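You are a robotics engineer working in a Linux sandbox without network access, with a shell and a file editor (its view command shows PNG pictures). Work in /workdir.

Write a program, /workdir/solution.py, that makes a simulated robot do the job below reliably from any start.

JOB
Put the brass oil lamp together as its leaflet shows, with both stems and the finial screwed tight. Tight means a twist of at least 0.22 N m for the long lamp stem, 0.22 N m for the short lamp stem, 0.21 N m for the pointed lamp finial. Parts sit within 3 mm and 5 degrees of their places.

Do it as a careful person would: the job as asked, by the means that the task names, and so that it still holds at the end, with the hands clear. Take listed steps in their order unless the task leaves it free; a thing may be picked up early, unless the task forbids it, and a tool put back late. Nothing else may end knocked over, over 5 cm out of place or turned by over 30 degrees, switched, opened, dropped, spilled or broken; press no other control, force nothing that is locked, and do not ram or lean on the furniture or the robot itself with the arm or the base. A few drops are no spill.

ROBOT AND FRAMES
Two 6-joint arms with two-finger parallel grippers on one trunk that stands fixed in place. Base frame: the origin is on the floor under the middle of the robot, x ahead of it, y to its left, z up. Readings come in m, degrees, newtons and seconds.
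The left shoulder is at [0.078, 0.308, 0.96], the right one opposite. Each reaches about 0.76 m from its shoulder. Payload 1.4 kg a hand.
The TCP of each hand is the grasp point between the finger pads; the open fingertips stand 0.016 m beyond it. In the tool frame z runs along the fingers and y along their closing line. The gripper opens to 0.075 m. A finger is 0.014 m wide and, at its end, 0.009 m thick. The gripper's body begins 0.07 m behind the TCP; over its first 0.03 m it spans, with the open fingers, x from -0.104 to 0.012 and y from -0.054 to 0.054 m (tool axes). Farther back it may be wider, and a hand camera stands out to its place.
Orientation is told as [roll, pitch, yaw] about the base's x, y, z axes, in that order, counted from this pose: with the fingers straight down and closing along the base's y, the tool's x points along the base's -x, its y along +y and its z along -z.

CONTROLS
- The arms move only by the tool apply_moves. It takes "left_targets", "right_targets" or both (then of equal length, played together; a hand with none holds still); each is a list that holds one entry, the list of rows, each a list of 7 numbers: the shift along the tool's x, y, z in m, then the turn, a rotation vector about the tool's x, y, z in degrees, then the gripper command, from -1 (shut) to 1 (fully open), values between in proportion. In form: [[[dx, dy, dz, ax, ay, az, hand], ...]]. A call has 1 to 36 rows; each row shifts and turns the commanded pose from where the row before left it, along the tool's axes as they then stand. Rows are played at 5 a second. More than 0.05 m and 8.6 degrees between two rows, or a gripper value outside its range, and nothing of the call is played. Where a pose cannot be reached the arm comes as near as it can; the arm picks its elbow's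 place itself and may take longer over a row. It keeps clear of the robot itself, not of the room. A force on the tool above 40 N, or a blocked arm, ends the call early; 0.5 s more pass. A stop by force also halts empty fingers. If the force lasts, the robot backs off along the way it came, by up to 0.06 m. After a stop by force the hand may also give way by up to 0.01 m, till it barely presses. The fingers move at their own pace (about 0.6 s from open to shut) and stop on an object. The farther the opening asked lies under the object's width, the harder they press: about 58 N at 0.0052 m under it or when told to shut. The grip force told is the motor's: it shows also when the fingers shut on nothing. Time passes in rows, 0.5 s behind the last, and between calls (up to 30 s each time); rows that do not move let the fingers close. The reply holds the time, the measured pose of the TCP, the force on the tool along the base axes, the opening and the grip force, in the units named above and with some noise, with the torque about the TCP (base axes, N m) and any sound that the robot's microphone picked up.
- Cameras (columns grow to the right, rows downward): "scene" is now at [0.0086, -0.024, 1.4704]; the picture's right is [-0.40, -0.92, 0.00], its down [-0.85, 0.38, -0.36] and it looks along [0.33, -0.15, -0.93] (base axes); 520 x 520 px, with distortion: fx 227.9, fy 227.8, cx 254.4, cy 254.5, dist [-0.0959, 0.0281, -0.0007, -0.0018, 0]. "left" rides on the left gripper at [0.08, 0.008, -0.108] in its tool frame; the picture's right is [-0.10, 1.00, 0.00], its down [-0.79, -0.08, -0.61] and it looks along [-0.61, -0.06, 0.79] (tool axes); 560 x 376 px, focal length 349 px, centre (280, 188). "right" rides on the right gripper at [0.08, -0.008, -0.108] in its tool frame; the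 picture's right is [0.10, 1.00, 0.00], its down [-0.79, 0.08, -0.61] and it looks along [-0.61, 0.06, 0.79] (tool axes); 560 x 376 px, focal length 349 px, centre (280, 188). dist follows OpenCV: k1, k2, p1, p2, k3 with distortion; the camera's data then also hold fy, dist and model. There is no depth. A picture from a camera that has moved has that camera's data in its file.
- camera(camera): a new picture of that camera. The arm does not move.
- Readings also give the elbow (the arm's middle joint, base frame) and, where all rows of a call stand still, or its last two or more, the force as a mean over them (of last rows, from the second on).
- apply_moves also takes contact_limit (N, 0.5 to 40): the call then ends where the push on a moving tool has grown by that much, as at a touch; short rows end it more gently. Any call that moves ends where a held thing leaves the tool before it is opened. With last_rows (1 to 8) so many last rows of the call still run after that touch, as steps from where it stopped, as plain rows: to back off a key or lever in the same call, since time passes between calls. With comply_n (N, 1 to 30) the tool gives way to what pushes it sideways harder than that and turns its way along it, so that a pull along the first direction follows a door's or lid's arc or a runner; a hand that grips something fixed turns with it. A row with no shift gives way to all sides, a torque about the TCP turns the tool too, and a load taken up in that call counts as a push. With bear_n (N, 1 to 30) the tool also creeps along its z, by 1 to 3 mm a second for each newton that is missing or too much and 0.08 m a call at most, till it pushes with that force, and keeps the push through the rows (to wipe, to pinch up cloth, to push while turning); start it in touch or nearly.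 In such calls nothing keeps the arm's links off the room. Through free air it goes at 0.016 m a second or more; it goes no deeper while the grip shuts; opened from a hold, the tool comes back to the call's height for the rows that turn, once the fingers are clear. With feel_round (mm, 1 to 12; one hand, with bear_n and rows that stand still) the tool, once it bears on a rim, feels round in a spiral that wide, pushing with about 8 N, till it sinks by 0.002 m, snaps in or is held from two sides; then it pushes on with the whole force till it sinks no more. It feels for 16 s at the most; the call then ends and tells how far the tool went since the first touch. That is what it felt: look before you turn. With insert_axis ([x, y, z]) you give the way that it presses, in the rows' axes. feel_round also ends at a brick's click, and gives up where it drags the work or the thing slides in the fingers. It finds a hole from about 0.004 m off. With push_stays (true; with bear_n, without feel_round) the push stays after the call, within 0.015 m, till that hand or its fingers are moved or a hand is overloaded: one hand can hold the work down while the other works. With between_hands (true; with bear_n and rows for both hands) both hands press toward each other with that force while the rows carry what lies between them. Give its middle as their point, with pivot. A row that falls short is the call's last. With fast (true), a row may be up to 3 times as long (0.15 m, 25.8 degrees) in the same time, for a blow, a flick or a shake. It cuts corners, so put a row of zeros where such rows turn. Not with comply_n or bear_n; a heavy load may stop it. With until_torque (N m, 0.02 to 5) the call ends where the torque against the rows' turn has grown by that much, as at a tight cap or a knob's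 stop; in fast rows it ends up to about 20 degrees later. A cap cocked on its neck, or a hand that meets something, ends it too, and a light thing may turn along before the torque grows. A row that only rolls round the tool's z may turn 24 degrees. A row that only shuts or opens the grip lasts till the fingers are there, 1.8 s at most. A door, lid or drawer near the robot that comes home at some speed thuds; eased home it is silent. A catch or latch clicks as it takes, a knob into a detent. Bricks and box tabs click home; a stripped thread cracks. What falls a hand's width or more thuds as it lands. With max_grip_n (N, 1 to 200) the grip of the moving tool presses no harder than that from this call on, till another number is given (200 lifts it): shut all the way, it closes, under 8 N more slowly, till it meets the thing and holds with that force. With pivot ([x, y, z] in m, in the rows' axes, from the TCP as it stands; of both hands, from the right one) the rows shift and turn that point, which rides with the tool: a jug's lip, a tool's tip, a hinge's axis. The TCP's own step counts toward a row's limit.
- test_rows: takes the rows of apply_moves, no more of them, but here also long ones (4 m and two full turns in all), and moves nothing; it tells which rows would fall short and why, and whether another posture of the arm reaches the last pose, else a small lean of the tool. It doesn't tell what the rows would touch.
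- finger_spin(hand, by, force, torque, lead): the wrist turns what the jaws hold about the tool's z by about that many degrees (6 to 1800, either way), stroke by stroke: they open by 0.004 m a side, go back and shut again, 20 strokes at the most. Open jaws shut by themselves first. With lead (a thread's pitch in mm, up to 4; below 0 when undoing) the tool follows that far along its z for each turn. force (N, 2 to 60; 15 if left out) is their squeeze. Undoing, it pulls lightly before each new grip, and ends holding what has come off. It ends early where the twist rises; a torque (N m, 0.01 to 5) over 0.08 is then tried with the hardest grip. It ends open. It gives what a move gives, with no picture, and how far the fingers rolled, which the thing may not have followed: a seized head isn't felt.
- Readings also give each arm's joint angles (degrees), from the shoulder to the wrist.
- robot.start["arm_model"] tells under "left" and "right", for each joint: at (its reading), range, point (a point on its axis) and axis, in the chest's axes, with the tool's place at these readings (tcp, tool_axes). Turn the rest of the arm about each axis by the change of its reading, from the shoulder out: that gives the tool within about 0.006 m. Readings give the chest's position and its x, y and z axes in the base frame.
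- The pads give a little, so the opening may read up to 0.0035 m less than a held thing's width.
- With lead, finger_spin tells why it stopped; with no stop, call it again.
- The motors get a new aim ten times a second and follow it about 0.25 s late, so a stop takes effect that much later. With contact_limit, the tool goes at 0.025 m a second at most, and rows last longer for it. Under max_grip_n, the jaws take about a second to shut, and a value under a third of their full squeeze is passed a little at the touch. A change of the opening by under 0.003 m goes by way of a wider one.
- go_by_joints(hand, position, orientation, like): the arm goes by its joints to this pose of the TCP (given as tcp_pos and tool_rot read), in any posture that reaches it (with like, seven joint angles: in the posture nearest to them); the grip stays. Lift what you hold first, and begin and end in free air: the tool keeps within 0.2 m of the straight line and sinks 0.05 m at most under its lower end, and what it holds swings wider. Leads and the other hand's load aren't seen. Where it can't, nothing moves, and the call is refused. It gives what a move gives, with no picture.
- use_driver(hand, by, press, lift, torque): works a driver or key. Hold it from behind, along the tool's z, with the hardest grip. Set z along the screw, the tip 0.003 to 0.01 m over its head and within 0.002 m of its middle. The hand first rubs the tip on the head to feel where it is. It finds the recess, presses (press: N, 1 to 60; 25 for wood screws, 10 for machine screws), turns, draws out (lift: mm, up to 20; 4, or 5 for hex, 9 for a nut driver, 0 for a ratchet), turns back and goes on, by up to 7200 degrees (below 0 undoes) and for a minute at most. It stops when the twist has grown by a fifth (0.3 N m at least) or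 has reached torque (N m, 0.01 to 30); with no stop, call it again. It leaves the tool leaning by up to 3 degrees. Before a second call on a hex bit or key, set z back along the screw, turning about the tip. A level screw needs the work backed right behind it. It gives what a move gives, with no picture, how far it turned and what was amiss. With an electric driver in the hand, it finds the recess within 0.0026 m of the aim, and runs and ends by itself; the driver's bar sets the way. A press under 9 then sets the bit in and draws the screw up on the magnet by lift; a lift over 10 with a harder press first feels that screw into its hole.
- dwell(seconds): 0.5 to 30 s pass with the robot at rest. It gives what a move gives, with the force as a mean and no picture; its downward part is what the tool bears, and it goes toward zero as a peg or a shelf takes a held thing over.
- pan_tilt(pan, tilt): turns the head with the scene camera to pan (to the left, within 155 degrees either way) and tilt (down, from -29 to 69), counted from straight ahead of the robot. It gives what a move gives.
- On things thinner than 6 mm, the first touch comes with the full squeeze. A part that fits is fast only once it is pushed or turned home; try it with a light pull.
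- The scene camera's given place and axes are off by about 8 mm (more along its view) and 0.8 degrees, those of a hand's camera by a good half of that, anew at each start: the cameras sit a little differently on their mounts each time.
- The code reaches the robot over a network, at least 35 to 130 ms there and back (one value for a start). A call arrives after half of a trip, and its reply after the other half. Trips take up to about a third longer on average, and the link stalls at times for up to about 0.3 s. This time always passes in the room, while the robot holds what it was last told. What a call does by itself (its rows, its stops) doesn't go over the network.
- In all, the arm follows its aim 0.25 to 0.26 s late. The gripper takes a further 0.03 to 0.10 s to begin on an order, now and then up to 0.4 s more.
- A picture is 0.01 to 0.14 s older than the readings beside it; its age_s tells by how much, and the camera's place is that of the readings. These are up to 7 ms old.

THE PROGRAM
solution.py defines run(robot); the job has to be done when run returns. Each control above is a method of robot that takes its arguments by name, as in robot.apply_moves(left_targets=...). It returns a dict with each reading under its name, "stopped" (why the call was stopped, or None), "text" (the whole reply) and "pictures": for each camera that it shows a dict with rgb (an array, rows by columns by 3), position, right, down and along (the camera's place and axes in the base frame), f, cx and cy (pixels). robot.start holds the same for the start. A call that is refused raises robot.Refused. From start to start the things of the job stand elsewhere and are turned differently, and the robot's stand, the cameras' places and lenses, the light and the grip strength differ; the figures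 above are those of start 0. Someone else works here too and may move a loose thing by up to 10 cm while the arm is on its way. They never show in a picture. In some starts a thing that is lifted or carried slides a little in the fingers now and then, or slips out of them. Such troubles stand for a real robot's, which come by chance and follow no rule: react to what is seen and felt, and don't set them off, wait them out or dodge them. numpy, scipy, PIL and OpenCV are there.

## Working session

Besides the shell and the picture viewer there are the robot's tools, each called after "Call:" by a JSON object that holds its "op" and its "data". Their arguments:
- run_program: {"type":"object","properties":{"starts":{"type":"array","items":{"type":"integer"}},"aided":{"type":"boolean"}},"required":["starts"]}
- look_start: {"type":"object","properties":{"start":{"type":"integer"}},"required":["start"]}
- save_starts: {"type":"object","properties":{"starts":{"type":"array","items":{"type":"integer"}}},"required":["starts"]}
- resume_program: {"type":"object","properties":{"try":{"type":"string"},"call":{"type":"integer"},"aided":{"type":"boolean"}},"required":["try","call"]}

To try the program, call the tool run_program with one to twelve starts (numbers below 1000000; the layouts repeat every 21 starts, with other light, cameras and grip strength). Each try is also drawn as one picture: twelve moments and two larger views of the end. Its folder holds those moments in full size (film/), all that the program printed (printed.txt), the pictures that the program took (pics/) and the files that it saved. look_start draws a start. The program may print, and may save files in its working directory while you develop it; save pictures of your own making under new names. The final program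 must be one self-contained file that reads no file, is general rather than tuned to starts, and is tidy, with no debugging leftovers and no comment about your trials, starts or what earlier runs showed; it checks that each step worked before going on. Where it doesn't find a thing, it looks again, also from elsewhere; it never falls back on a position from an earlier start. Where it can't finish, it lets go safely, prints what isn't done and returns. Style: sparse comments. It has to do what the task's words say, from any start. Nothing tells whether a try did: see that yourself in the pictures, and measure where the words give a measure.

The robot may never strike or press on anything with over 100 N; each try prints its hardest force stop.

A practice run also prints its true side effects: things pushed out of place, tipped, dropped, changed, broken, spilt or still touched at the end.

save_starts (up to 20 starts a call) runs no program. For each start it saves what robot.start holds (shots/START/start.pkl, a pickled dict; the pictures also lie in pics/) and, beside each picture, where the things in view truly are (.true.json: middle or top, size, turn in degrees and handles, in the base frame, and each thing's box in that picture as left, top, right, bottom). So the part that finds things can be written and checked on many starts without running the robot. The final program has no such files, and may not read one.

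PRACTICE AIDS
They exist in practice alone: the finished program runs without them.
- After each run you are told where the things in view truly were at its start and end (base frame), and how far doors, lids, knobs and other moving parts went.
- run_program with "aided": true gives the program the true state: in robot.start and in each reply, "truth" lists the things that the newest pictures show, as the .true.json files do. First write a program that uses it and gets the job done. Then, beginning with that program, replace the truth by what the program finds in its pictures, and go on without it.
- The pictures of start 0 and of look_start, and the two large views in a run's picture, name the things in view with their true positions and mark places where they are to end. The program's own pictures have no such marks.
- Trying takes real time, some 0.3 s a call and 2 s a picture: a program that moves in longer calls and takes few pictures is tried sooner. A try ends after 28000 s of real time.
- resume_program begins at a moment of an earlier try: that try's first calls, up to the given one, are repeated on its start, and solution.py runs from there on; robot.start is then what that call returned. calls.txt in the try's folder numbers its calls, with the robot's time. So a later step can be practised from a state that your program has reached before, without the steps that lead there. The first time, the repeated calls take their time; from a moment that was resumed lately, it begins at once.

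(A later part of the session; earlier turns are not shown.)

```bash
cd /workdir/dev; cat finder.py
```

```text
from track import *


class Sight:
    """Finds the parts in pictures and keeps the estimate in line with what the cameras show."""

    def __init__(self, robot, estimate, arms):
        self.robot, self.estimate, self.arms = robot, estimate, arms
        self.parts = [Part(estimate, shape) for shape in LEAFLET_ORDER]
        self.head = Frame(estimate)
        self.head.attach(None, np.zeros(3), np.eye(3), [0.006, 0.006, 0.01], 0.8)
        self.top = Frame(estimate)
        self.on_table = self.on_bare = self.in_room = None
        self.toppled = False

    @property
    def table(self):
        return self.top.origin[2] + self.estimate.x[self.top.slot[2]]

    def take(self, name):
        picture = self.robot.camera(camera=name)['pictures'][name]
        return self.prepare(View(picture), name)

    def prepare(self, view, name):
        """Puts the view at its estimated pose and marks what the arms hide."""
        if name in self.arms:
            self.arms[name].note_view(view)
            view.camera = self.arms[name].camera
        else:
            self.head.origin, self.head.axes = view.eye, view.R
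            view.camera = self.head
        view.eye, view.R, _ = view.camera.state()
        for arm in self.arms.values():
            if arm.name == name:
                for finger in arm.fingers():
                    px = view.project(np.vstack([finger, 2 * finger[5] - finger[4], 1.5 * finger[0] - finger[1] / 2]))
                    cv2.fillPoly(view.hidden, [np.round(px).astype(np.int32)], 1)
                p, R = arm.pose()
                cv2.fillPoly(view.hidden, [np.round(view.project(p + RAIL @ R.T)).astype(np.int32)], 2)
                view.hidden[:] = cv2.dilate(view.hidden, np.ones((7, 7), np.uint8))
        for arm in self.arms.values():
            if arm.name != name:
                centres, radii = arm.balls(arm.joints, arm.opening)
                depths = (centres - view.eye) @ view.R[:, 2]
                for px, radius, depth in zip(view.project(centres), radii, depths):
                    if depth > 0.05 and view.inside(px, -200):
                        cv2.circle(view.hidden, (int(px[0]), int(px[1])), int(view.f * (radius + 0.006) / depth), 2, -1)
        return view

    def outlines(self, view, parts):
        """For each part in view: its outline's pixels and normals, and how they move with the estimate."""
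        view.eye, view.R, moves = view.camera.state()
        arm = view.camera.parent
        if arm:
            p, R = arm.pose()
            view.jaws = p, R[:, 1], arm.opening / 2
        bodies = {part: part.body() for part in parts}
        cover = view.mask(bodies.values())
        found = {}
        for part in parts:
            pts, px, normals = view.outline(bodies[part], cover)
            if len(pts) >= 6:
                found[part] = px, normals, view.slopes(pts, px, normals) @ (part.state()[2] - moves)
        return found

    def spread(self, J):
        return np.sqrt(np.max(np.sum((J @ self.estimate.P) * J, axis=1)))

    def fit(self, view, parts):
        """Fits the estimate to the parts' edges; returns each part's share of fitting edge, and the information."""
        estimate = self.estimate
        prior, info = estimate.x.copy(), np.linalg.inv(estimate.P)
        found = self.outlines(view, parts)
        if not found:
            return {}, info
        spread = {part: self.spread(J) for part, (_, _, J) in found.items()}
        if min(spread.values()) > 6:
            px, normals, J = (np.vstack(column) for column in zip(*found.values()))
            shift = view.best_shift(px, normals, min(3 * np.median(list(spread.values())), 75))
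            estimate.step(prior, info, J, -normals @ shift, np.full(len(J), 2 / len(J)), 100)
            found = self.outlines(view, parts)
        if max(spread.values()) > 2.5 and found:
            rows = []
            for part, (px, normals, J) in found.items():
                reach = np.clip(3 * spread.get(part, 0), 2, 18 if min(spread.values()) > 6 else 40)
                rows.append((J, -normals @ view.best_shift(px, normals, reach), np.full(len(J), min(0.05, 2 / len(J)))))
            estimate.step(prior, info, *(np.concatenate(column) for column in zip(*rows)), 3)
        support, H = {}, info
        for reach in (8, 6, 4, 3, 2.5) if max(spread.values()) > 2.5 else (5, 3, 2.5):
            rows, support = [], {}
            for part, (px, normals, J) in self.outlines(view, parts).items():
                offset, ok = view.edges(px, normals, reach)
                weight = min(1, 30 / len(px)) * (4.5 / reach) ** 2
                rows.append((J[ok], -offset[ok], np.full(ok.sum(), weight)))
                support[part] = np.mean(ok * np.exp(-(offset / 1.4) ** 2)), len(px)
            if rows:
                H = estimate.step(prior, info, *(np.concatenate(column) for column in zip(*rows)), reach / 4)
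        return support, H

    def match(self, view, fresh=()):
        """Updates the estimate from a view, and forgets loose parts that are not in their places.

        Returns each part's share of fitting edge, or None if a held part does not fit.
        """
        estimate, arm = self.estimate, view.camera.parent
        x, P, parts = estimate.x, estimate.P, [part for part in self.parts if part.found]
        while True:
            for shaken in (False, True) if arm else (False,):
                estimate.x, estimate.P = x.copy(), P.copy()
                if shaken:
                    estimate.loosen(arm.play, np.radians([0.2, 0.2, 0.3, 0.7, 0.7, 0.7]))
                support, H = self.fit(view, parts)
                view.support = support  #dev
                totals = {}
                for part, (share, n) in support.items():
                    totals[part.whole] = totals.get(part.whole, 0) + np.array([share * n, n])
                lack = {part: (0.55 if part in fresh else 0.4) - good / n for part, (good, n) in totals.items()}
                missed = [part for part in sorted(lack, key=lack.get) if lack[part] > 0]
                if not missed:
                    if shaken: say('      shaken')  #dev
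                    P = np.linalg.inv(H)
                    estimate.P = (P + P.T) / 2
                    view.eye, view.R, _ = view.camera.state()
                    return {part: share for part, (share, n) in support.items() if n >= 16}
            estimate.x, estimate.P, worst = x, P, missed[-1]
            say('      miss', [(p.shape.name, totals[p], p in fresh) for p in missed])  #dev
            if arm and arm.held in missed:
                return None
            if (worst in fresh or totals[worst][1] >= 20) and worst.parent is self.top:
                worst.known = False
            parts = [part for part in parts if part.whole is not worst]

    def look(self, name):
        """Takes a picture; returns for each part in it the share of its outline that is where it should be."""
        view, arm, fresh = self.take(name), self.arms.get(name), []
        e0, R0 = view.eye, view.R  #dev
        if arm and not arm.camera_fitted:
            arm.camera_fitted = self.fit_fingers(view)
        seen = self.match(view)
        if arm and arm.held and (seen or {}).get(arm.held, 0) < 0.5:
            seen = self.reseat(view, arm)
        if seen is not None and (fresh := self.search(view)):
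            seen = self.match(view, fresh)
        log_look(self, view, name, e0, R0, fresh)  #dev
        return seen or {}

    def reseat(self, view, arm):
        """Finds a held part anew, which may have slid or swivelled between the fingers."""
        part, before, (p, R) = arm.held, arm.held.body(), arm.pose()
        view.eye, view.R, _ = view.camera.state()
        evidence, tries = self.evidence(view, part), []
        for swivel in np.arange(-66, 67, 6):
            T = turn(np.radians(swivel) * R[:, 1])
            body = Body(part.shape, p + T @ (before.base - p), T @ before.axis)
            gain, _, shift = view.best_cover(evidence, [body], np.array([12, 48]))
            body.base += view.R[:, :2] @ shift * ((p - view.eye) @ view.R[:, 2]) / view.f
            tries.append((gain * (1 - abs(swivel) / 600), body))
        for body in (max(tries, key=lambda item: item[0])[1], before):
            part.put(arm, body, 0.005, 5)
            seen = self.match(view)
            say('      reseat', (body.base - before.base) * 1000, angle(body.axis, before.axis), (seen or {}).get(part))  #dev
            if seen and seen.get(part, 0) > 0.5:
                return seen
        part.put(arm, before, 0.005, 5)

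    def fit_fingers(self, view):
        """Finds how a hand's camera sits on its mount, from the outline of the open fingers."""
        estimate, arm = self.estimate, view.camera.parent
        pts, normals = [], []
        for side, finger in zip((1, -1), arm.fingers()):
            px = view.project(finger)
            for k, n in enumerate((24, 16, 2, 6, 24)):
                pts += list(finger[k] + (np.arange(n)[:, None] + 1) / (n + 1) * (finger[k + 1] - finger[k]))
                normals += [side * unit(px[k + 1] - px[k])[::-1] * [1, -1]] * n
        pts, normals = np.array(pts), np.array(normals)
        prior, info, slot = estimate.x.copy(), np.linalg.inv(estimate.P), view.camera.slot
        grid = np.stack(np.meshgrid(*[np.arange(-n, n + 1, n / 10) / 1000 for n in (16, 16, 20)]), -1).reshape(-1, 3)
        px = view.project((pts - (grid @ view.R.T)[:, None]).reshape(-1, 3)).reshape(len(grid), -1, 2)
        light = cv2.GaussianBlur(view.tone.sum(axis=2), (0, 0), 2)
        contrast = view.sample(light, px + 2 * normals) - view.sample(light, px - 2 * normals)
        estimate.x[slot[:3]] += grid[np.clip(contrast, -2, 2).sum(axis=1).argmax()]
        for reach in (8, 6, 4, 3, 2, 2):
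            view.eye, view.R, moves = view.camera.state()
            px = view.project(pts)
            offset, ok = view.edges(px, normals, reach, dark=True)
            J = view.slopes(pts, px, normals) @ (arm.state()[2] - moves)
            H = estimate.step(prior, info, J[ok], -offset[ok], np.full(ok.sum(), 1.6 / reach ** 2), reach / 4)
        if np.mean(ok & (np.abs(offset) < 1)) < 0.55:
            estimate.x = prior
            return False
        estimate.P = np.linalg.inv(H)
        return True

    def stand(self, part, body, shift, view=None):
        """Takes a part to rest on the table, where a view shows it."""
        part.put(self.top, body, [shift, shift, 1e-4 if body.upright else 0.001], 0.03 if body.upright else [1, 1, 12])
        if view:
            for _, _, J in self.outlines(view, [part]).values():
                self.estimate.P = np.linalg.inv(np.linalg.inv(self.estimate.P) + J.T @ J / len(J))

    def group(self, part, body):
        """The body together with all that is mounted on it."""
        riders = [other for other in self.parts if other.parent is part and other.known]
        return [body] + [Body(other.shape, body.at(other.origin[2] + part.shape.grip - other.shape.grip), body.axis)
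                         for other in riders]

    def lay(self, view, evidence, part, axis, box):
        """The place on the table within a box of the picture where a part explains the most brass, and how much."""
        shape = part.shape
        level = self.table + shape.rise(axis) + shape.middle * axis[2]
        centre = box[:2] + box[2:] / 2

        def body():
            return Body(shape, view.on_level(centre, level)[0] - shape.middle * axis, axis)

        if view.rays(centre)[0, 2] > -0.05:
            return 0, None
        for reach in (box[2:] // 2 + 3, np.array([3, 3]), np.array([3, 3])):
            gain, area, shift = view.best_cover(evidence, self.group(part, body()), reach)
            centre = centre + shift
        if gain <= 0.3 * area or np.hypot(*body().base[:2]) > 1.0:
            return 0, None
        return gain, body()

    def evidence(self, view, but=None):
        """1 for brass and -1 for anything else, 0 where a known part or an arm is."""
        cover = view.mask([part.body() for part in self.parts if part.found and part is not but])
        return (2 * view.brass - 1) * (cv2.dilate(cover, np.ones((3, 3), np.uint8)) + view.hidden == 0)

    def candidates(self, view, parts):
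        """Ways to explain brass that no known part explains, the best first."""
        evidence = self.evidence(view)
        solid = cv2.morphologyEx((evidence > 0).astype(np.uint8), cv2.MORPH_OPEN, np.ones((3, 3), np.uint8))
        _, _, boxes, centres = cv2.connectedComponentsWithStats(solid)
        found = []
        for box, spot in zip(boxes[1:], view.on_level(centres, self.table + 0.02)[1:]):
            area = box[4] * (np.linalg.norm(spot - view.eye) / view.f) ** 2
            if np.hypot(*spot[:2]) > 1.1 or (self.on_table and self.on_table(spot) < -0.1):
                continue
            for part in parts:
                if area > 0.25 * part.shape.radius ** 2 + 1e-4:
                    for axis in part.shape.rests if self.toppled else [UP]:
                        gain, body = self.lay(view, evidence, part, axis, box[:4])
                        if body and (not self.on_table or self.on_table(body.at(part.shape.middle)) > -0.012):
                            found.append((gain * (1 if body.upright else 0.9), part, body))
        return sorted(found, key=lambda item: -item[0])

    def search(self, view):
        """Looks in a view for the parts whose places are not known; returns those that it found."""
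        fresh = []
        while lost := [part for part in self.parts if not part.known]:
            found = self.candidates(view, lost)
            if not found:
                break
            _, part, body = found[0]
            self.stand(part, body, 0.1, view)
            fresh.append(part)
        return fresh

    def first_sight(self, view):
        """Finds the table's height and extent and the parts on it, in a view from the head."""
        foot, dish = self.parts[:2]
        tries = []
        for height in np.arange(0.6, 0.91, 0.025):
            self.top.attach(None, height * UP, np.eye(3), [1e-5, 1e-5, 0.03], 0.001)
            foot.known = dish.known = False
            total = []
            for part in (dish, foot):
                for gain, _, body in self.candidates(view, [part])[:1]:
                    self.stand(part, body, 0.01)
                    total.append((gain, body.base))
            if len(total) == 2:
                tries.append((total[0][0] + total[1][0], height, total[0][1], total[1][1]))
        foot.known = dish.known = False
        if not tries:
            return False
        _, height, a, b = max(tries, key=lambda item: item[0])
        self.top.attach(None, height * UP, np.eye(3), [1e-5, 1e-5, 0.03], 0.001)
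        prior, fits = self.estimate.x.copy(), []
        for spots in ((a, b), (b, a)):
            for part, spot in zip((foot, dish), spots):
                self.stand(part, Body(part.shape, spot), 0.1, view)
            fits.append((sum(share for share, _ in self.fit(view, [foot, dish])[0].values()), spots))
            self.estimate.x = prior.copy()
        for part, spot in zip((foot, dish), max(fits, key=lambda item: item[0])[1]):
            self.stand(part, Body(part.shape, spot), 0.1, view)
        if len(self.match(view)) < 2:
            foot.known = dish.known = False
            return False
        self.map_table(view)
        self.match(view, self.search(view))
        return True

    def map_table(self, view):
        """Maps the table top by the colour round the parts, and the pale leaflet that stands on it."""
        view.eye, view.R, _ = view.camera.state()
        ground = Plan.points(self.table)
        px = view.project(ground.reshape(-1, 3)).reshape(*ground.shape[:2], 2)
        colour = np.log(view.sample(cv2.GaussianBlur(view.rgb, (0, 0), 1.2), px) + 4)
        gap = np.min([part.body().gap(ground) for part in self.parts if part.known], axis=0)
        near = (gap > 0.015) & (gap < 0.04)
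        green = colour[..., 1] - colour[..., 0]
        green -= np.percentile(green[near], 75)
        shown = view.inside(px, 2) & (ground[..., 0] > 0.15) & (view.sample(view.hidden, px) == 0)
        bare = Plan.patch((green > -0.04) & shown, near)
        top = Plan.rectangle(bare | (gap < 0.01))
        pale = shown & (green < -0.05) & (green > -0.2) & (view.sample(view.brass, px) < 0.3)
        pale &= (Plan(top).depth > 0.02) & (colour.mean(axis=2) > np.median(colour[bare]) - 0.2)
        pale = Plan.patch(pale, top)
        corners, eye = np.argwhere(pale), (view.eye[:2] - Plan.CORNER) / Plan.CELL
        leaflet = Plan.hull(np.vstack([corners, 2 * corners - eye])) if len(corners) > 100 else pale
        self.on_table, self.in_room = Plan(top & ~leaflet), Plan(~leaflet)
        self.on_bare = Plan(top & ~leaflet & ~Plan.patch(top & (green < -0.5), top, 7))


class Plan:
    """An area seen from above; called with points, it tells how far inside they lie."""

    CELL, CORNER, SIZE = 0.005, np.array([-0.3, -1.0]), np.array([290, 400])

    def __init__(self, area):
        self.depth = (ndimage.distance_transform_edt(area) - ndimage.distance_transform_edt(~area)) * self.CELL

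    @classmethod
    def points(cls, z):
        xy = np.moveaxis(np.indices(cls.SIZE), 0, -1) * cls.CELL + cls.CORNER
        return np.dstack([xy, np.full(cls.SIZE, z)])

    @classmethod
    def hull(cls, cells):
        corners = cv2.convexHull(cells[:, ::-1].astype(np.int32))
        return cv2.fillConvexPoly(np.zeros(cls.SIZE, np.uint8), corners, 1) > 0

    @classmethod
    def rectangle(cls, area):
        """The rectangle round an area that runs along most of its edge."""
        edge = np.argwhere(area & ~ndimage.binary_erosion(area))
        a = np.radians(np.arange(0, 90, 0.5))
        axes = np.array([[np.cos(a), np.sin(a)], [-np.sin(a), np.cos(a)]]).transpose(2, 0, 1)
        turned = edge @ axes.transpose(0, 2, 1)
        low, high = turned.min(axis=1, keepdims=True), turned.max(axis=1, keepdims=True)
        k = np.exp(-np.minimum(turned - low, high - turned).min(axis=2) / 2).sum(axis=1).argmax()
        return cls.hull(np.where([[0, 0], [0, 1], [1, 1], [1, 0]], high[k], low[k]) @ axes[k])

    @staticmethod
    def patch(area, where, width=3):
        """The connected piece of an area, without its thin bits, that has most in common with another."""
        labels = ndimage.label(ndimage.binary_opening(area, np.ones((width, width))))[0]
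        return labels == 1 + np.bincount(labels[where], minlength=2)[1:].argmax()

    def __call__(self, points):
        cell = np.clip(np.round((points[..., :2] - self.CORNER) / self.CELL).astype(int), 0, self.SIZE - 1)
        return self.depth[cell[..., 0], cell[..., 1]]
```

```bash
cd /workdir/dev; cat hands.py devlog.py devrun.py build.py e1.py
```

```text
from finder import *


class Trouble(Exception):
    """A step did not work; it may be tried again."""


class Lost(Trouble):
    """A step cannot be done."""


class Arm(Limb):
    """Moves one arm through true poses."""

    def __init__(self, robot, name, estimate):
        super().__init__(robot.start, name, estimate)
        self.robot, self.aim, self.grip = robot, self.joints, 1.0
        self.lead = np.zeros(6)
        self.held, self.calibrated = None, False
        side = np.sign(self.chain.base[1])
        self.home = self.chain.base + [0.12, 0.19 * side, 0.02], attitude(50 * side, 10)

    def drive(self, path, **options):
        """Plays a row for each set of joint readings; tells whether a stop that was asked for came."""
        path = np.array(path) + self.lead
        corners = np.vstack([self.aim, path])
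        p, R = self.chain.forward(corners)[:2]
        back = np.swapaxes(R[:-1], 1, 2)
        rows = np.c_[np.einsum('nij,nj->ni', back, np.diff(p, axis=0)), np.degrees(rotvec(back @ R[1:])),
                     np.full(len(path), self.grip)]
        for k in range(0, len(rows), 36):
            self.reply = self.robot.apply_moves(**{self.name + '_targets': [rows[k:k + 36].tolist()]}, **options)
            self.note(self.reply)
            self.aim = path[k:k + 36][-1]
            if self.reply['stopped']:
                self.aim = self.joints
                if 'contact_limit' in options or 'until_torque' in options:
                    return True
                raise Trouble(self.reply['stopped'])
        return False

    def spaced(self, corners, step=0.03, turn_step=7.0):
        """Joint readings along straight stretches between corners, eased at both ends."""
        corners = np.array(corners)
        s = np.linspace(0, len(corners) - 1, 20 * len(corners))
        fine = np.column_stack([np.interp(s, np.arange(len(corners)), column) for column in corners.T])
        p, R = self.chain.forward(fine)[:2]
        cost = np.maximum.reduce([np.linalg.norm(np.diff(p, axis=0), axis=1) / step,
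                                  np.degrees(np.linalg.norm(rotvec(R[1:] @ np.swapaxes(R[:-1], 1, 2)), axis=1))
                                  / turn_step, np.degrees(np.abs(np.diff(fine, axis=0)).max(axis=1)) / (1.5 * turn_step)])
        done = np.r_[0, np.cumsum(cost + 1e-9)]
        n = int(done[-1]) + 2
        pace = np.cumsum(np.minimum(1, 0.4 * np.minimum(np.arange(n + 1) + 1, n + 1 - np.arange(n + 1))))
        return np.column_stack([np.interp(pace * done[-1] / pace[-1], done, column) for column in fine.T])

    def line(self, p, R, step=0.015, **options):
        return self.drive(self.solve(*between(self.pose(), (p, R), step, 4))[0], **options)

    def through(self, points, R):
        self.drive(self.solve(np.array(points), np.array([R] * len(points)))[0])

    def sink(self, by):
        p, R = self.aimed()
        self.through(p - np.linspace(0, by, 5)[1:, None] * UP, R)

    def aimed(self):
        return self.truly(self.aim - self.lead)[:2]

    def nudge(self, p, R):
        """Goes to a pose nearby, allowing for how far the arm has come to rest off its aim."""
        self.lead = np.clip(self.lead + 0.75 * (self.aim - self.lead - self.joints), -0.12, 0.12)
        self.drive(self.spaced([self.aim - self.lead, self.solve(p, R)[0]], 0.012, 4))

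    def settle(self, p, R, within=0.001):
        for _ in range(4):
            if np.linalg.norm(self.pose()[0] - p) < within:
                return
            self.nudge(p, R)

    def jaws(self, opening, force=200):
        """Opens to a width in m, or shuts on whatever is there with a force."""
        self.grip = np.clip(2 * opening / FULL_OPENING - 1, -1, 1)
        self.drive([self.aim - self.lead] * 2, max_grip_n=force)


class Room:
    """Knows what the arms must keep clear of, and finds ways round it."""

    TRUNK_FRONT = 0.125

    def __init__(self, sight):
        self.sight, self.random = sight, np.random.default_rng(1)

    def gaps(self, arm, joints, opening, target=None, load=True, without=()):
        """The least distance between the arm with its load and anything else, for each set of joint readings."""
        centres, radii = arm.balls(joints, opening)
        fingers = np.arange(len(radii)) < 2 * len(FINGER_BALLS)
        trunk = np.maximum(centres[..., 0] - self.TRUNK_FRONT, np.abs(centres[..., 1]) - 0.36)
        trunk = np.maximum(trunk, centres[..., 2] - 0.98)
        trunk[..., -4:] = 1
        height = centres[..., 2] - self.sight.table
        gap = np.minimum.reduce([height, trunk, np.maximum(self.sight.in_room(centres), height - 0.3)]) - radii
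        bodies = {part: part.body() for part in self.sight.parts
                  if part.parent and part is not arm.held and part not in without}
        for part, body in bodies.items():
            gap = np.minimum(gap, body.gap(centres) - radii + (part is target) * fingers)
        gap = gap.min(axis=-1)
        if arm.held and load:
            p, R = arm.pose()
            skin = (arm.held.body().skin() - p) @ R
            p, R = arm.truly(joints)[:2]
            skin = p[..., None, :] + skin @ np.swapaxes(R, -1, -2)
            gap = np.minimum(gap, skin[..., 2].min(axis=-1) - self.sight.table)
            for body in bodies.values():
                gap = np.minimum(gap, body.gap(skin).min(axis=-1) - 0.002)
        return gap

    def route(self, arm, goal, margin):
        """Corners of a free way from the arm's readings to the goal."""
        start, opening = arm.joints, arm.opening
        ends = self.gaps(arm, np.array([start, goal]), opening)
        here, there = (arm.truly(joints)[0] for joints in (start, goal))

        def free(a, b):
            path = np.vstack([a, arm.spaced([a, b], 0.012, 5)])
            p = arm.chain.forward(path)[0]
            need = np.minimum(margin, np.minimum(ends[0] + 0.3 * np.linalg.norm(p - here, axis=1),
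                                                 ends[1] + 0.3 * np.linalg.norm(p - there, axis=1)) - 0.006)
            return (self.gaps(arm, path, opening) > need).all()

        def length(a, b):
            return np.linalg.norm((a - b) * [1, 1, 1, 0.5, 0.5, 0.3], axis=-1)

        if free(start, goal):
            return [start, goal]
        n = 500
        blend = np.clip(self.random.uniform(-0.4, 1.4, (n, 1)), 0, 1)
        p, R = arm.truly(start + blend * (goal - start))[:2]
        p = p + (self.random.normal(0, 1, (n, 3)) + 1.2 * UP) * self.random.uniform(0.02, 0.12, (n, 1))
        vias, slack = arm.solve(p, R)
        vias = vias[slack > 2]
        vias = vias[self.gaps(arm, vias, opening) > margin]
        vias = vias[np.argsort(length(start, vias) + length(vias, goal))][:120]
        first, last = [], []
        for via in vias:
            reached, leads_on = free(start, via), free(via, goal)
            if reached and leads_on:
                return [start, via, goal]
            first += [via] * reached.item()
            last += [via] * leads_on.item()
        pairs = sorted(((a, b) for a in first for b in last),
                       key=lambda pair: length(start, pair[0]) + length(*pair) + length(pair[1], goal))
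        for a, b in pairs[:300]:
            if free(a, b):
                return [start, a, b, goal]
        say('NOWAY', ends, len(vias), len(first), len(last), np.degrees(start), np.degrees(goal)); self.failed = start, goal, margin  #dev
        raise Trouble('no free way for the arm')

    def go(self, arm, p, R):
        goal, slack = arm.solve(p, R)
        if slack < 0:
            raise Trouble('a pose is out of reach')
        corners = self.route(arm, goal, 0.025 if arm.calibrated else 0.05)
        arm.lead = np.zeros(6)
        arm.drive(arm.spaced([arm.aim] + corners[1:]))
import pickle, os, time, traceback, sys, types
np.set_printoptions(precision=1, suppress=True, linewidth=200)
TRUE = {'lamp foot':0,'round drip dish':1,'long lamp stem':2,'ribbed lamp bead':3,'short lamp stem':4,'spouted oil dish':5,'pointed lamp finial':6}
LOGF = open('log.txt', 'w')
def say(*a):
    print(*a, file=LOGF, flush=True)
class Recorder:
    def __init__(self, robot):
        self.r, self.start, self.Refused, self.n, self.truth, self.last = robot, robot.start, robot.Refused, 0, {}, robot.start
        self.calls = []
    def __getattr__(self, k):
        f = getattr(self.r, k)
        def call(**kw):
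            r = f(**kw); self.n += 1; self.last = r
            for t in r.get('truth') or []:
                if t['name'] in TRUE:
                    old = self.truth.get(TRUE[t['name']]); self.truth[TRUE[t['name']]] = t
                    if old and np.linalg.norm(np.subtract(old['centre'], t['centre'])) > 0.008 and old['foot_top_z'][0] < 0.732 and t['foot_top_z'][0] < 0.732:
                        say('  [%d] TRUE MOVE' % self.n, t['name'], old['centre'], t['centre'], t['tilt'])
            self.calls.append((k, kw, {a: b for a, b in r.items() if a not in ('pictures', 'truth')}, dict(self.truth)))
            if r.get('stopped'): say('  [%d] %s stopped: %s' % (self.n, k, r['stopped'][:150]))
            tx = r.get('text', '')
            for line in tx.split('\n'):
                if any(w in line.lower() for w in ('sound', 'heard', 'thud', 'crack', 'click', 'short of', 'fell short')): say('  [%d] TEXT' % self.n, line[:200])
            return r
        return call
def draw(S, v, name):
    im = np.clip(v.rgb[:, :, ::-1] * 1.4, 0, 255).astype(np.uint8).copy()
    for part, (px, n, J) in S.outlines(v, [p for p in S.parts if p.found]).items():
        off, ok = v.edges(px, n, 3)
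        for p, o, k in zip(px, off, ok):
            cv2.circle(im, (int(round(p[0])), int(round(p[1]))), 0, (0, 255, 0) if k and abs(o) < 0.8 else ((255, 255, 0) if k else (0, 0, 255)), -1)
    cv2.imwrite(name + '.jpg', im, [cv2.IMWRITE_JPEG_QUALITY, 92])
def log_look(S, v, name, e0, R0, fresh):
    say('[%d] look' % S.robot.n, name, (v.eye - e0) * 1000, np.degrees(rotvec(v.R @ R0.T)), ' '.join('%s %.2f/%d' % (p.shape.name[:4], a, n) for p, (a, n) in v.support.items()), ['FRESH ' + p.shape.name for p in fresh] or '')
    draw(S, v, 'd%03d' % S.robot.n)
def state(J, tag, arm):
    r = arm.reading; p, R = arm.pose(); a, A = arm.aimed()
    say('[%d] %s t=%.0f' % (J.robot.n, tag, arm.reply['time_s']), 'tcp', p * 1000, 'aim-', (a - p) * 1000, np.degrees(rotvec(A @ R.T)), 'F', r['force'], 'M', r['moment'].tolist(), 'op %.1f' % (arm.opening * 1000), 'g', r['grasp_force'])
def true_of(J, part):
    t = J.robot.truth.get(J.parts.index(part))
    return t and (t['centre'], t['yaw'], t['tilt'])
def tell(J, *parts):
    for p in parts:
        b = p.body(); say('     ', b.shape.name, 'mid', b.at(b.shape.height / 2) * 1000, 'tilt', np.degrees(b.axis[:2]), p.known, 'true', true_of(J, p))
def in_hand(J, arm):
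    b = arm.held.body(); p, R = arm.pose(); say('      in hand', (b.at(b.shape.grip) - p) @ R * 1000, 'lean %.1f side %.1f' % (np.degrees(np.arctan2(-(b.axis @ R)[0], -(b.axis @ R)[2])), np.degrees((b.axis @ R)[1])), 'op %.1f' % (arm.opening * 1000))
def checkpoint(self, name):
    robot = self.robot; say('CHECKPOINT', name, robot.n)
    for o in (self, self.sight, *self.arms.values()): o.robot = None
    pickle.dump((robot.n, self), open(name + '.pkl', 'wb'))
    for o in (self, self.sight, *self.arms.values()): o.robot = robot
def load(robot, path):
    n, self = pickle.load(open(path, 'rb')); robot.n = n
    for o in (self, self.sight, *self.arms.values()): o.robot = robot
    return self
def main(robot):
    J = robot.job = Job(robot); J.build(); print('DONE t=%.0f' % J.arms['right'].reply['time_s'])
def run(robot):
    robot = Recorder(robot)
    m = sys.modules['sol'] = types.ModuleType('sol'); m.__dict__.update(globals())
    for c in list(globals().values()):
        if isinstance(c, type) and c.__module__ == __name__: c.__module__ = 'sol'
    try: main(robot)
    except Exception as e: say('EXC', repr(e), [(f.name, f.lineno) for f in traceback.extract_tb(e.__traceback__)]); print('EXC', repr(e)[:100]); 'job' in vars(robot) and checkpoint(robot.job, 'exc')
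    pickle.dump(robot.calls, open('calls.pkl', 'wb'))
import sys,re
out=[]
for f in sys.argv[1:]:
    t=open('/workdir/dev/'+f).read()
    t=re.sub(r'^from (vision|motion|shapes|parts|hands|job|finder|track|devlog) import .*\n','',t,flags=re.M)
    out.append(t.strip('\n'))
open('/workdir/solution.py','w').write('\n\n\n'.join(out)+'\n')
def main(robot):
    J = load(robot, '/workdir/runs/020_start0/bead.pkl'); part = J.parts[2]; arm = J.arms['right']
    lean, first, last = J.stroke(arm, part); yaw = first - 50
    J.reach(arm, part, yaw, lean); J.pinch(arm, part, 40); say(robot.truth[2])
    def step(by):
        nonlocal yaw
        p, R = hold(part.body(), np.array([yaw + by] * 3), lean); yaw += by
        arm.drive(arm.solve(p, R)[0])
        say('STEP %.0f hand %.1f' % (yaw, heading(arm.pose()[1][:, 2])), 'Mz', arm.reading['moment'].tolist(), 'F', arm.reading['force'], 'true', true_of(J, part)[1], true_of(J, J.foot)[1], true_of(J, J.parts[1])[1])
        return arm.reading['moment'][2]
    for k in range(18): step(2)
    for k in range(30):
        if step(-2) > 0.5: break
    for k in range(16): step(2)
    arm.jaws(0.054)
    for k in range(5): step(-2)
```

```bash
cd /workdir/dev; sed -n 1,290p job.py
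```

```text
from hands import *

LEANS, YAWS = np.meshgrid(np.arange(20, 61, 5), np.arange(-85, 86, 5), indexing='ij')
SHY, STANDOFF, JAW_ROOM = 0.003, 0.09, 0.02
CARRY_GRIP, SCREW_GRIP = 60, 28
FINGERTIP = FINGER[2] * [1, 0, 1]


def open_width(part):
    return min(FULL_OPENING, part.shape.width + JAW_ROOM)


def hold(body, yaw, lean):
    """The tool pose that takes an upright part."""
    return body.at(body.shape.grip) - SHY * toward(yaw), attitude(yaw, lean)


class Job:
    def __init__(self, robot):
        self.robot, estimate = robot, Estimate()
        self.arms = {name: Arm(robot, name, estimate) for name in ('left', 'right')}
        self.sight = Sight(robot, estimate, self.arms)
        self.room = Room(self.sight)
        self.parts, self.foot = self.sight.parts, self.sight.parts[0]
        self.random = np.random.default_rng(0)

    # Finding things

    def get_bearings(self):
        sight = self.sight
        for name, arm in self.arms.items():
            arm.camera_fitted = sight.fit_fingers(sight.prepare(View(self.robot.start['pictures'][name]), name))
            arm.drive(arm.spaced([arm.aim, arm.solve(*arm.home)[0]]))
        for pan in (0, -35, 35, None):
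            view = sight.take('scene')
            if sight.first_sight(view):
                break
            if pan is None:
                raise Trouble('the foot and the drip dish are not to be seen')
            self.robot.pan_tilt(pan=pan, tilt=65)
        self.survey(self.nearer_first(self.parts[1].body())[0])
        sight.map_table(view)
        tell(self, *self.parts)  #dev

    def nearer_first(self, body):
        return sorted(self.arms.values(), key=lambda arm: np.linalg.norm(body.base - arm.chain.base))

    def viewpoints(self, arm, spots, margin):
        """Free poses, picked at random, in which the hand's camera faces one of the spots."""
        n = 400
        spots = spots[self.random.integers(len(spots), size=n)]
        yaw, lean, roll, back = self.random.uniform([-55, 0, -20, 0.08], [55, 45, 20, 0.24], (n, 4)).T
        R = attitude(heading((spots - arm.chain.base).T) + yaw, lean, roll)
        p = spots - R @ arm.mount[1][:, 2] * back[:, None] + R @ arm.mount[1][:, 1] * 0.05
        joints, slack = arm.solve(p, R)
        ok = (slack > 6) & (self.room.gaps(arm, joints, FULL_OPENING) > margin) & ((p + R @ arm.mount[0])[:, 0] > 0.18)
        return joints[ok]

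    def survey(self, arm):
        """Looks at the parts from many sides, which tells how the arm truly stands."""
        self.clear_for(arm)
        visited = []
        for k in range(8):
            spots = np.array([part.body().base for part in self.parts if part.found])
            if not len(spots):
                raise Trouble('the parts are out of sight')
            choices = self.viewpoints(arm, 0.6 * spots + 0.4 * spots.mean(axis=0), 0.09 if k < 2 else 0.05)
            if not len(choices):
                continue
            novelty = np.min([np.linalg.norm((choices - joints) * [2, 1, 1, 1, 1, 1], axis=1) for joints in visited]
                             or [-np.abs(choices[:, 4])], axis=0)
            visited.append(choices[novelty.argmax()])
            self.room.go(arm, *arm.truly(visited[-1])[:2])
            self.sight.look(arm.name)
        arm.calibrated = True

    def park(self, arm):
        if np.linalg.norm(arm.pose()[0] - arm.home[0]) > 0.03:
            self.room.go(arm, *arm.home)

    def clear_for(self, arm):
        for other in self.arms.values():
            if other is not arm:
                self.park(other)

    def use(self, arm):
        self.clear_for(arm)
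        if not arm.calibrated:
            self.survey(arm)

    def find(self, *parts):
        """Makes sure that the parts' places are known, looking from elsewhere if need be."""
        self.sight.look('scene')
        for attempt in range(9):
            if all(part.found for part in parts):
                return
            arm = next(arm for arm in self.arms.values() if arm.calibrated)
            if attempt % 3 == 0:
                self.clear_for(None)
                if attempt:
                    self.robot.pan_tilt(pan=heading(self.foot.body().base) + (20 if attempt % 2 else -20), tilt=65)
                self.sight.look('scene')
                continue
            spots = np.array([part.body().base for part in parts if part.parent and not part.found]
                             or [self.foot.body().base]) + self.random.normal(0, 0.07, (50, 1, 3)) * [1, 1, 0]
            for joints in self.viewpoints(arm, spots.reshape(-1, 3), 0.1)[:1]:
                self.room.go(arm, *arm.truly(joints)[:2])
                self.sight.look(arm.name)
        if lost := [part.shape.name for part in parts if not part.found]:
            raise Lost('cannot find the ' + ' and the '.join(lost))

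    # Planning

    def ease(self, arm, part, p, R, shifts, opening=None, **options):
        """How much room an arm has at poses and their shifts: 0 is just enough, 1 is plenty."""
        ease = 1
        for shift in shifts:
            joints, slack = arm.solve(p + shift, R)
            gap = self.room.gaps(arm, joints, open_width(part) if opening is None else opening, part, load=False, **options)
            ease = np.minimum(ease, np.minimum((slack - 1.5) / 12, (gap - 0.003) / 0.012))
        return ease

    def seat_height(self, part):
        return sum(shape.seat for shape in LEAFLET_ORDER[:self.parts.index(part)])

    def tip_height(self, part):
        return max(self.seat_height(other) + other.shape.height for other in self.parts[:self.parts.index(part)])

    def on_lamp(self, part, height):
        lamp = self.foot.body()
        return Body(part.shape, lamp.at(height), lamp.axis)

    def height(self, part):
        lamp = self.foot.body()
        return (part.body().base - lamp.base) @ lamp.axis

    def mounting_leans(self, arm, part):
        """For each lean, the room that the arm has to bring a part onto the lamp."""
        body = self.on_lamp(part, self.seat_height(part))
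        p, R = hold(body, heading(body.base - arm.chain.base) + YAWS, LEANS)
        rise = self.tip_height(part) - self.seat_height(part) + 0.015
        ease = self.ease(arm, part, p, R, (0, rise * UP, -0.05 * R[..., 2]), without=[part])
        return (ease - np.abs(YAWS) / 200).max(axis=1, keepdims=True)

    def grasp(self, arm, part, body, leans=1, **options):
        """The best heading and lean to take a part standing as this body, and the room that they leave."""
        yaws = heading(body.base - arm.chain.base) + YAWS
        p, R = hold(body, yaws, LEANS)
        shifts = 0, 0.03 * UP, -0.04 * R[..., 2], -STANDOFF * R[..., 2]
        ease = np.minimum(leans, self.ease(arm, part, p, R, shifts, **options))
        best = np.argmax(ease + 5 * (ease > 0) - np.abs(YAWS) / 150 - np.abs(LEANS - 27) / 50)
        return yaws.flat[best], LEANS.flat[best], ease.flat[best]

    def free_spots(self, part, near, avoid):
        """Places on the bare table with room round them, the nearest first."""
        spots = Plan.points(self.sight.table)[::5, ::5].reshape(-1, 3)
        room = np.min([self.sight.on_bare(spots), self.sight.on_table(spots) - 0.02]
                      + [np.linalg.norm((spots - other.body().base)[:, :2], axis=1) - other.shape.radius - 0.025
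                         - 0.13 * (other is avoid) for other in self.parts if other.parent and other is not part], axis=0)
        spots = spots[(room > part.shape.radius) & (spots[:, 0] > 0.27)]
        return spots[np.argsort(np.linalg.norm(spots - near, axis=1))]

    # Handling

    def see(self, arm, part, least=0.55):
        """Looks at a part on the table or the lamp, which has to be where it was."""
        before = part.body().base
        (self.foot if part.parent is self.foot else part).loosen([0.002, 0.002, 0])
        share = self.sight.look(arm.name).get(part, 0)
        if not part.found or np.linalg.norm(part.body().base - before) > 0.02:
            raise Trouble(f'the {part.shape.name} has been moved')
        if share < least:
            part.known = part.mounted or part is self.foot
            raise Trouble(f'the {part.shape.name} does not look as it should')

    def reach(self, arm, part, yaw, lean):
        """Brings the open fingers round a part."""
        p, R = hold(part.body(), yaw, lean)
        self.room.go(arm, p - STANDOFF * R[:, 2], R)
        arm.jaws(open_width(part))
        self.see(arm, part)
        arm.line(hold(part.body(), yaw, lean)[0] - 0.035 * R[:, 2], R)
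        self.see(arm, part)
        arm.nudge(*hold(part.body(), yaw, lean))
        self.see(arm, part, 0.4)
        arm.settle(*hold(part.body(), yaw, lean), 0.0015)

    def pinch(self, arm, part, force):
        arm.jaws(0, force)
        state(self, 'shut', arm)  #dev
        if abs(arm.opening - part.shape.width + 0.001) > 0.006:
            raise Trouble(f'the fingers did not close on the {part.shape.name}')

    def pick(self, arm, part, yaw, lean):
        say('pick', part.shape.name, arm.name, round(yaw - heading(part.body().base - arm.chain.base)), lean)  #dev
        self.reach(arm, part, yaw, lean)
        self.pinch(arm, part, CARRY_GRIP)
        body, (p, R) = part.body(), arm.pose()
        body.base += R[:, 1] * ((p - body.at(part.shape.grip)) @ R[:, 1])
        part.put(arm, body, 0.0007, 0.7)
        arm.held, arm.payload = part, 0.8 * part.shape.mass
        in_hand(self, arm)  #dev
        arm.line(p + 0.035 * UP, R)
        self.check_load(arm)

    def check_load(self, arm):
        """Sees how the held part sits in the fingers now; returns what else is seen."""
        part = arm.held
        for shift, tilt in ((0.0005, 0.7), (0.005, 8), (0.012, 20)):
            part.loosen(shift, tilt)
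            seen = self.sight.look(arm.name)
            in_hand(self, arm)  #dev
            if arm.opening < 0.01:
                break
            if seen.get(part, 0) > 0.5:
                return seen
        raise Trouble(f'the {part.shape.name} has slipped')

    def carrying(self, arm, body, yaw):
        """The tool pose that holds its load as this body, with the fingers pointing toward a heading."""
        load, (p, R) = arm.held.body(), arm.pose()
        T = frame(body.axis, toward(yaw)) @ frame(load.axis, R[:, 2]).T
        return body.base + T @ (p - load.base), T @ R

    def carrying_yaw(self, arm, body, rise):
        """The best heading to set the load down as this body from above, or None."""
        yaws = heading(body.base - arm.chain.base) + YAWS[0]
        p, R = (np.array(column) for column in zip(*(self.carrying(arm, body, yaw) for yaw in yaws)))
        ease = self.ease(arm, arm.held, p, R, (0, rise * UP, -0.05 * R[..., 2]))
        best = np.argmax(ease + 5 * (ease > 0) - np.abs(YAWS[0]) / 100)
        return yaws[best] if ease[best] > 0 else None

    def let_go(self, arm, parent):
        part, body = arm.held, arm.held.body()
        arm.held, arm.payload = None, 0.0
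        arm.jaws(open_width(part))
        if parent is self.foot:
            height = self.height(part) if part.shape.tight else self.seat_height(part)
            part.put(parent, self.on_lamp(part, height), [0.0005, 0.0005, 0.003], 0.5)
        else:
            self.sight.stand(part, Body(part.shape, [*body.base[:2], self.sight.table]), 0.004)

    def back_off(self, arm, by=0.06):
        p, R = arm.aimed()
        arm.line(p - by * R[:, 2], R)

    def put_down(self, arm, avoid=None):
        """Stands the load on a free spot from which it can be mounted later, well away from a part to avoid."""
        part = arm.held
        for spot in self.free_spots(part, arm.pose()[0], avoid)[:200]:
            body = Body(part.shape, spot)
            if (yaw := self.carrying_yaw(arm, body, 0.03)) is not None and self.access(part, body) > 0.3:
                break
        else:
            raise Trouble('there is no place to put a part down')
        p, R = self.carrying(arm, body, yaw)
        self.room.go(arm, p + 0.025 * UP, R)
        self.check_load(arm)
        p, R = self.carrying(arm, body, yaw)
        arm.nudge(p + 0.01 * UP, R)
        arm.line(p - 0.003 * UP, R, 0.002, contact_limit=8)
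        self.let_go(arm, self.sight.top)
        self.back_off(arm)

    # Mounting

    def watch_lamp(self, arm):
        before = self.foot.body().base
        self.foot.loosen([0.001, 0.001, 0])
        seen = self.check_load(arm)
        if not self.foot.found:
            self.sight.look('scene')
        if not self.foot.found or not any(part.whole is self.foot for part in seen):
            raise Trouble('the lamp is out of sight')
        return np.linalg.norm(self.foot.body().base - before) < 0.01

    def hover(self, arm, part):
        """Holds a part just over the stud; returns the tool's heading."""
        tip, seat = self.tip_height(part), self.seat_height(part)
        for _ in range(3):
            yaw = self.carrying_yaw(arm, self.on_lamp(part, seat), tip - seat + 0.02)
            if yaw is None:
                break
            self.room.go(arm, *self.carrying(arm, self.on_lamp(part, tip + 0.02), yaw))
            if self.watch_lamp(arm):
                self.sight.look('scene')
                return yaw
        raise Trouble(f'cannot bring the {part.shape.name} over the lamp')

    def tap(self, arm, part, yaw):
```

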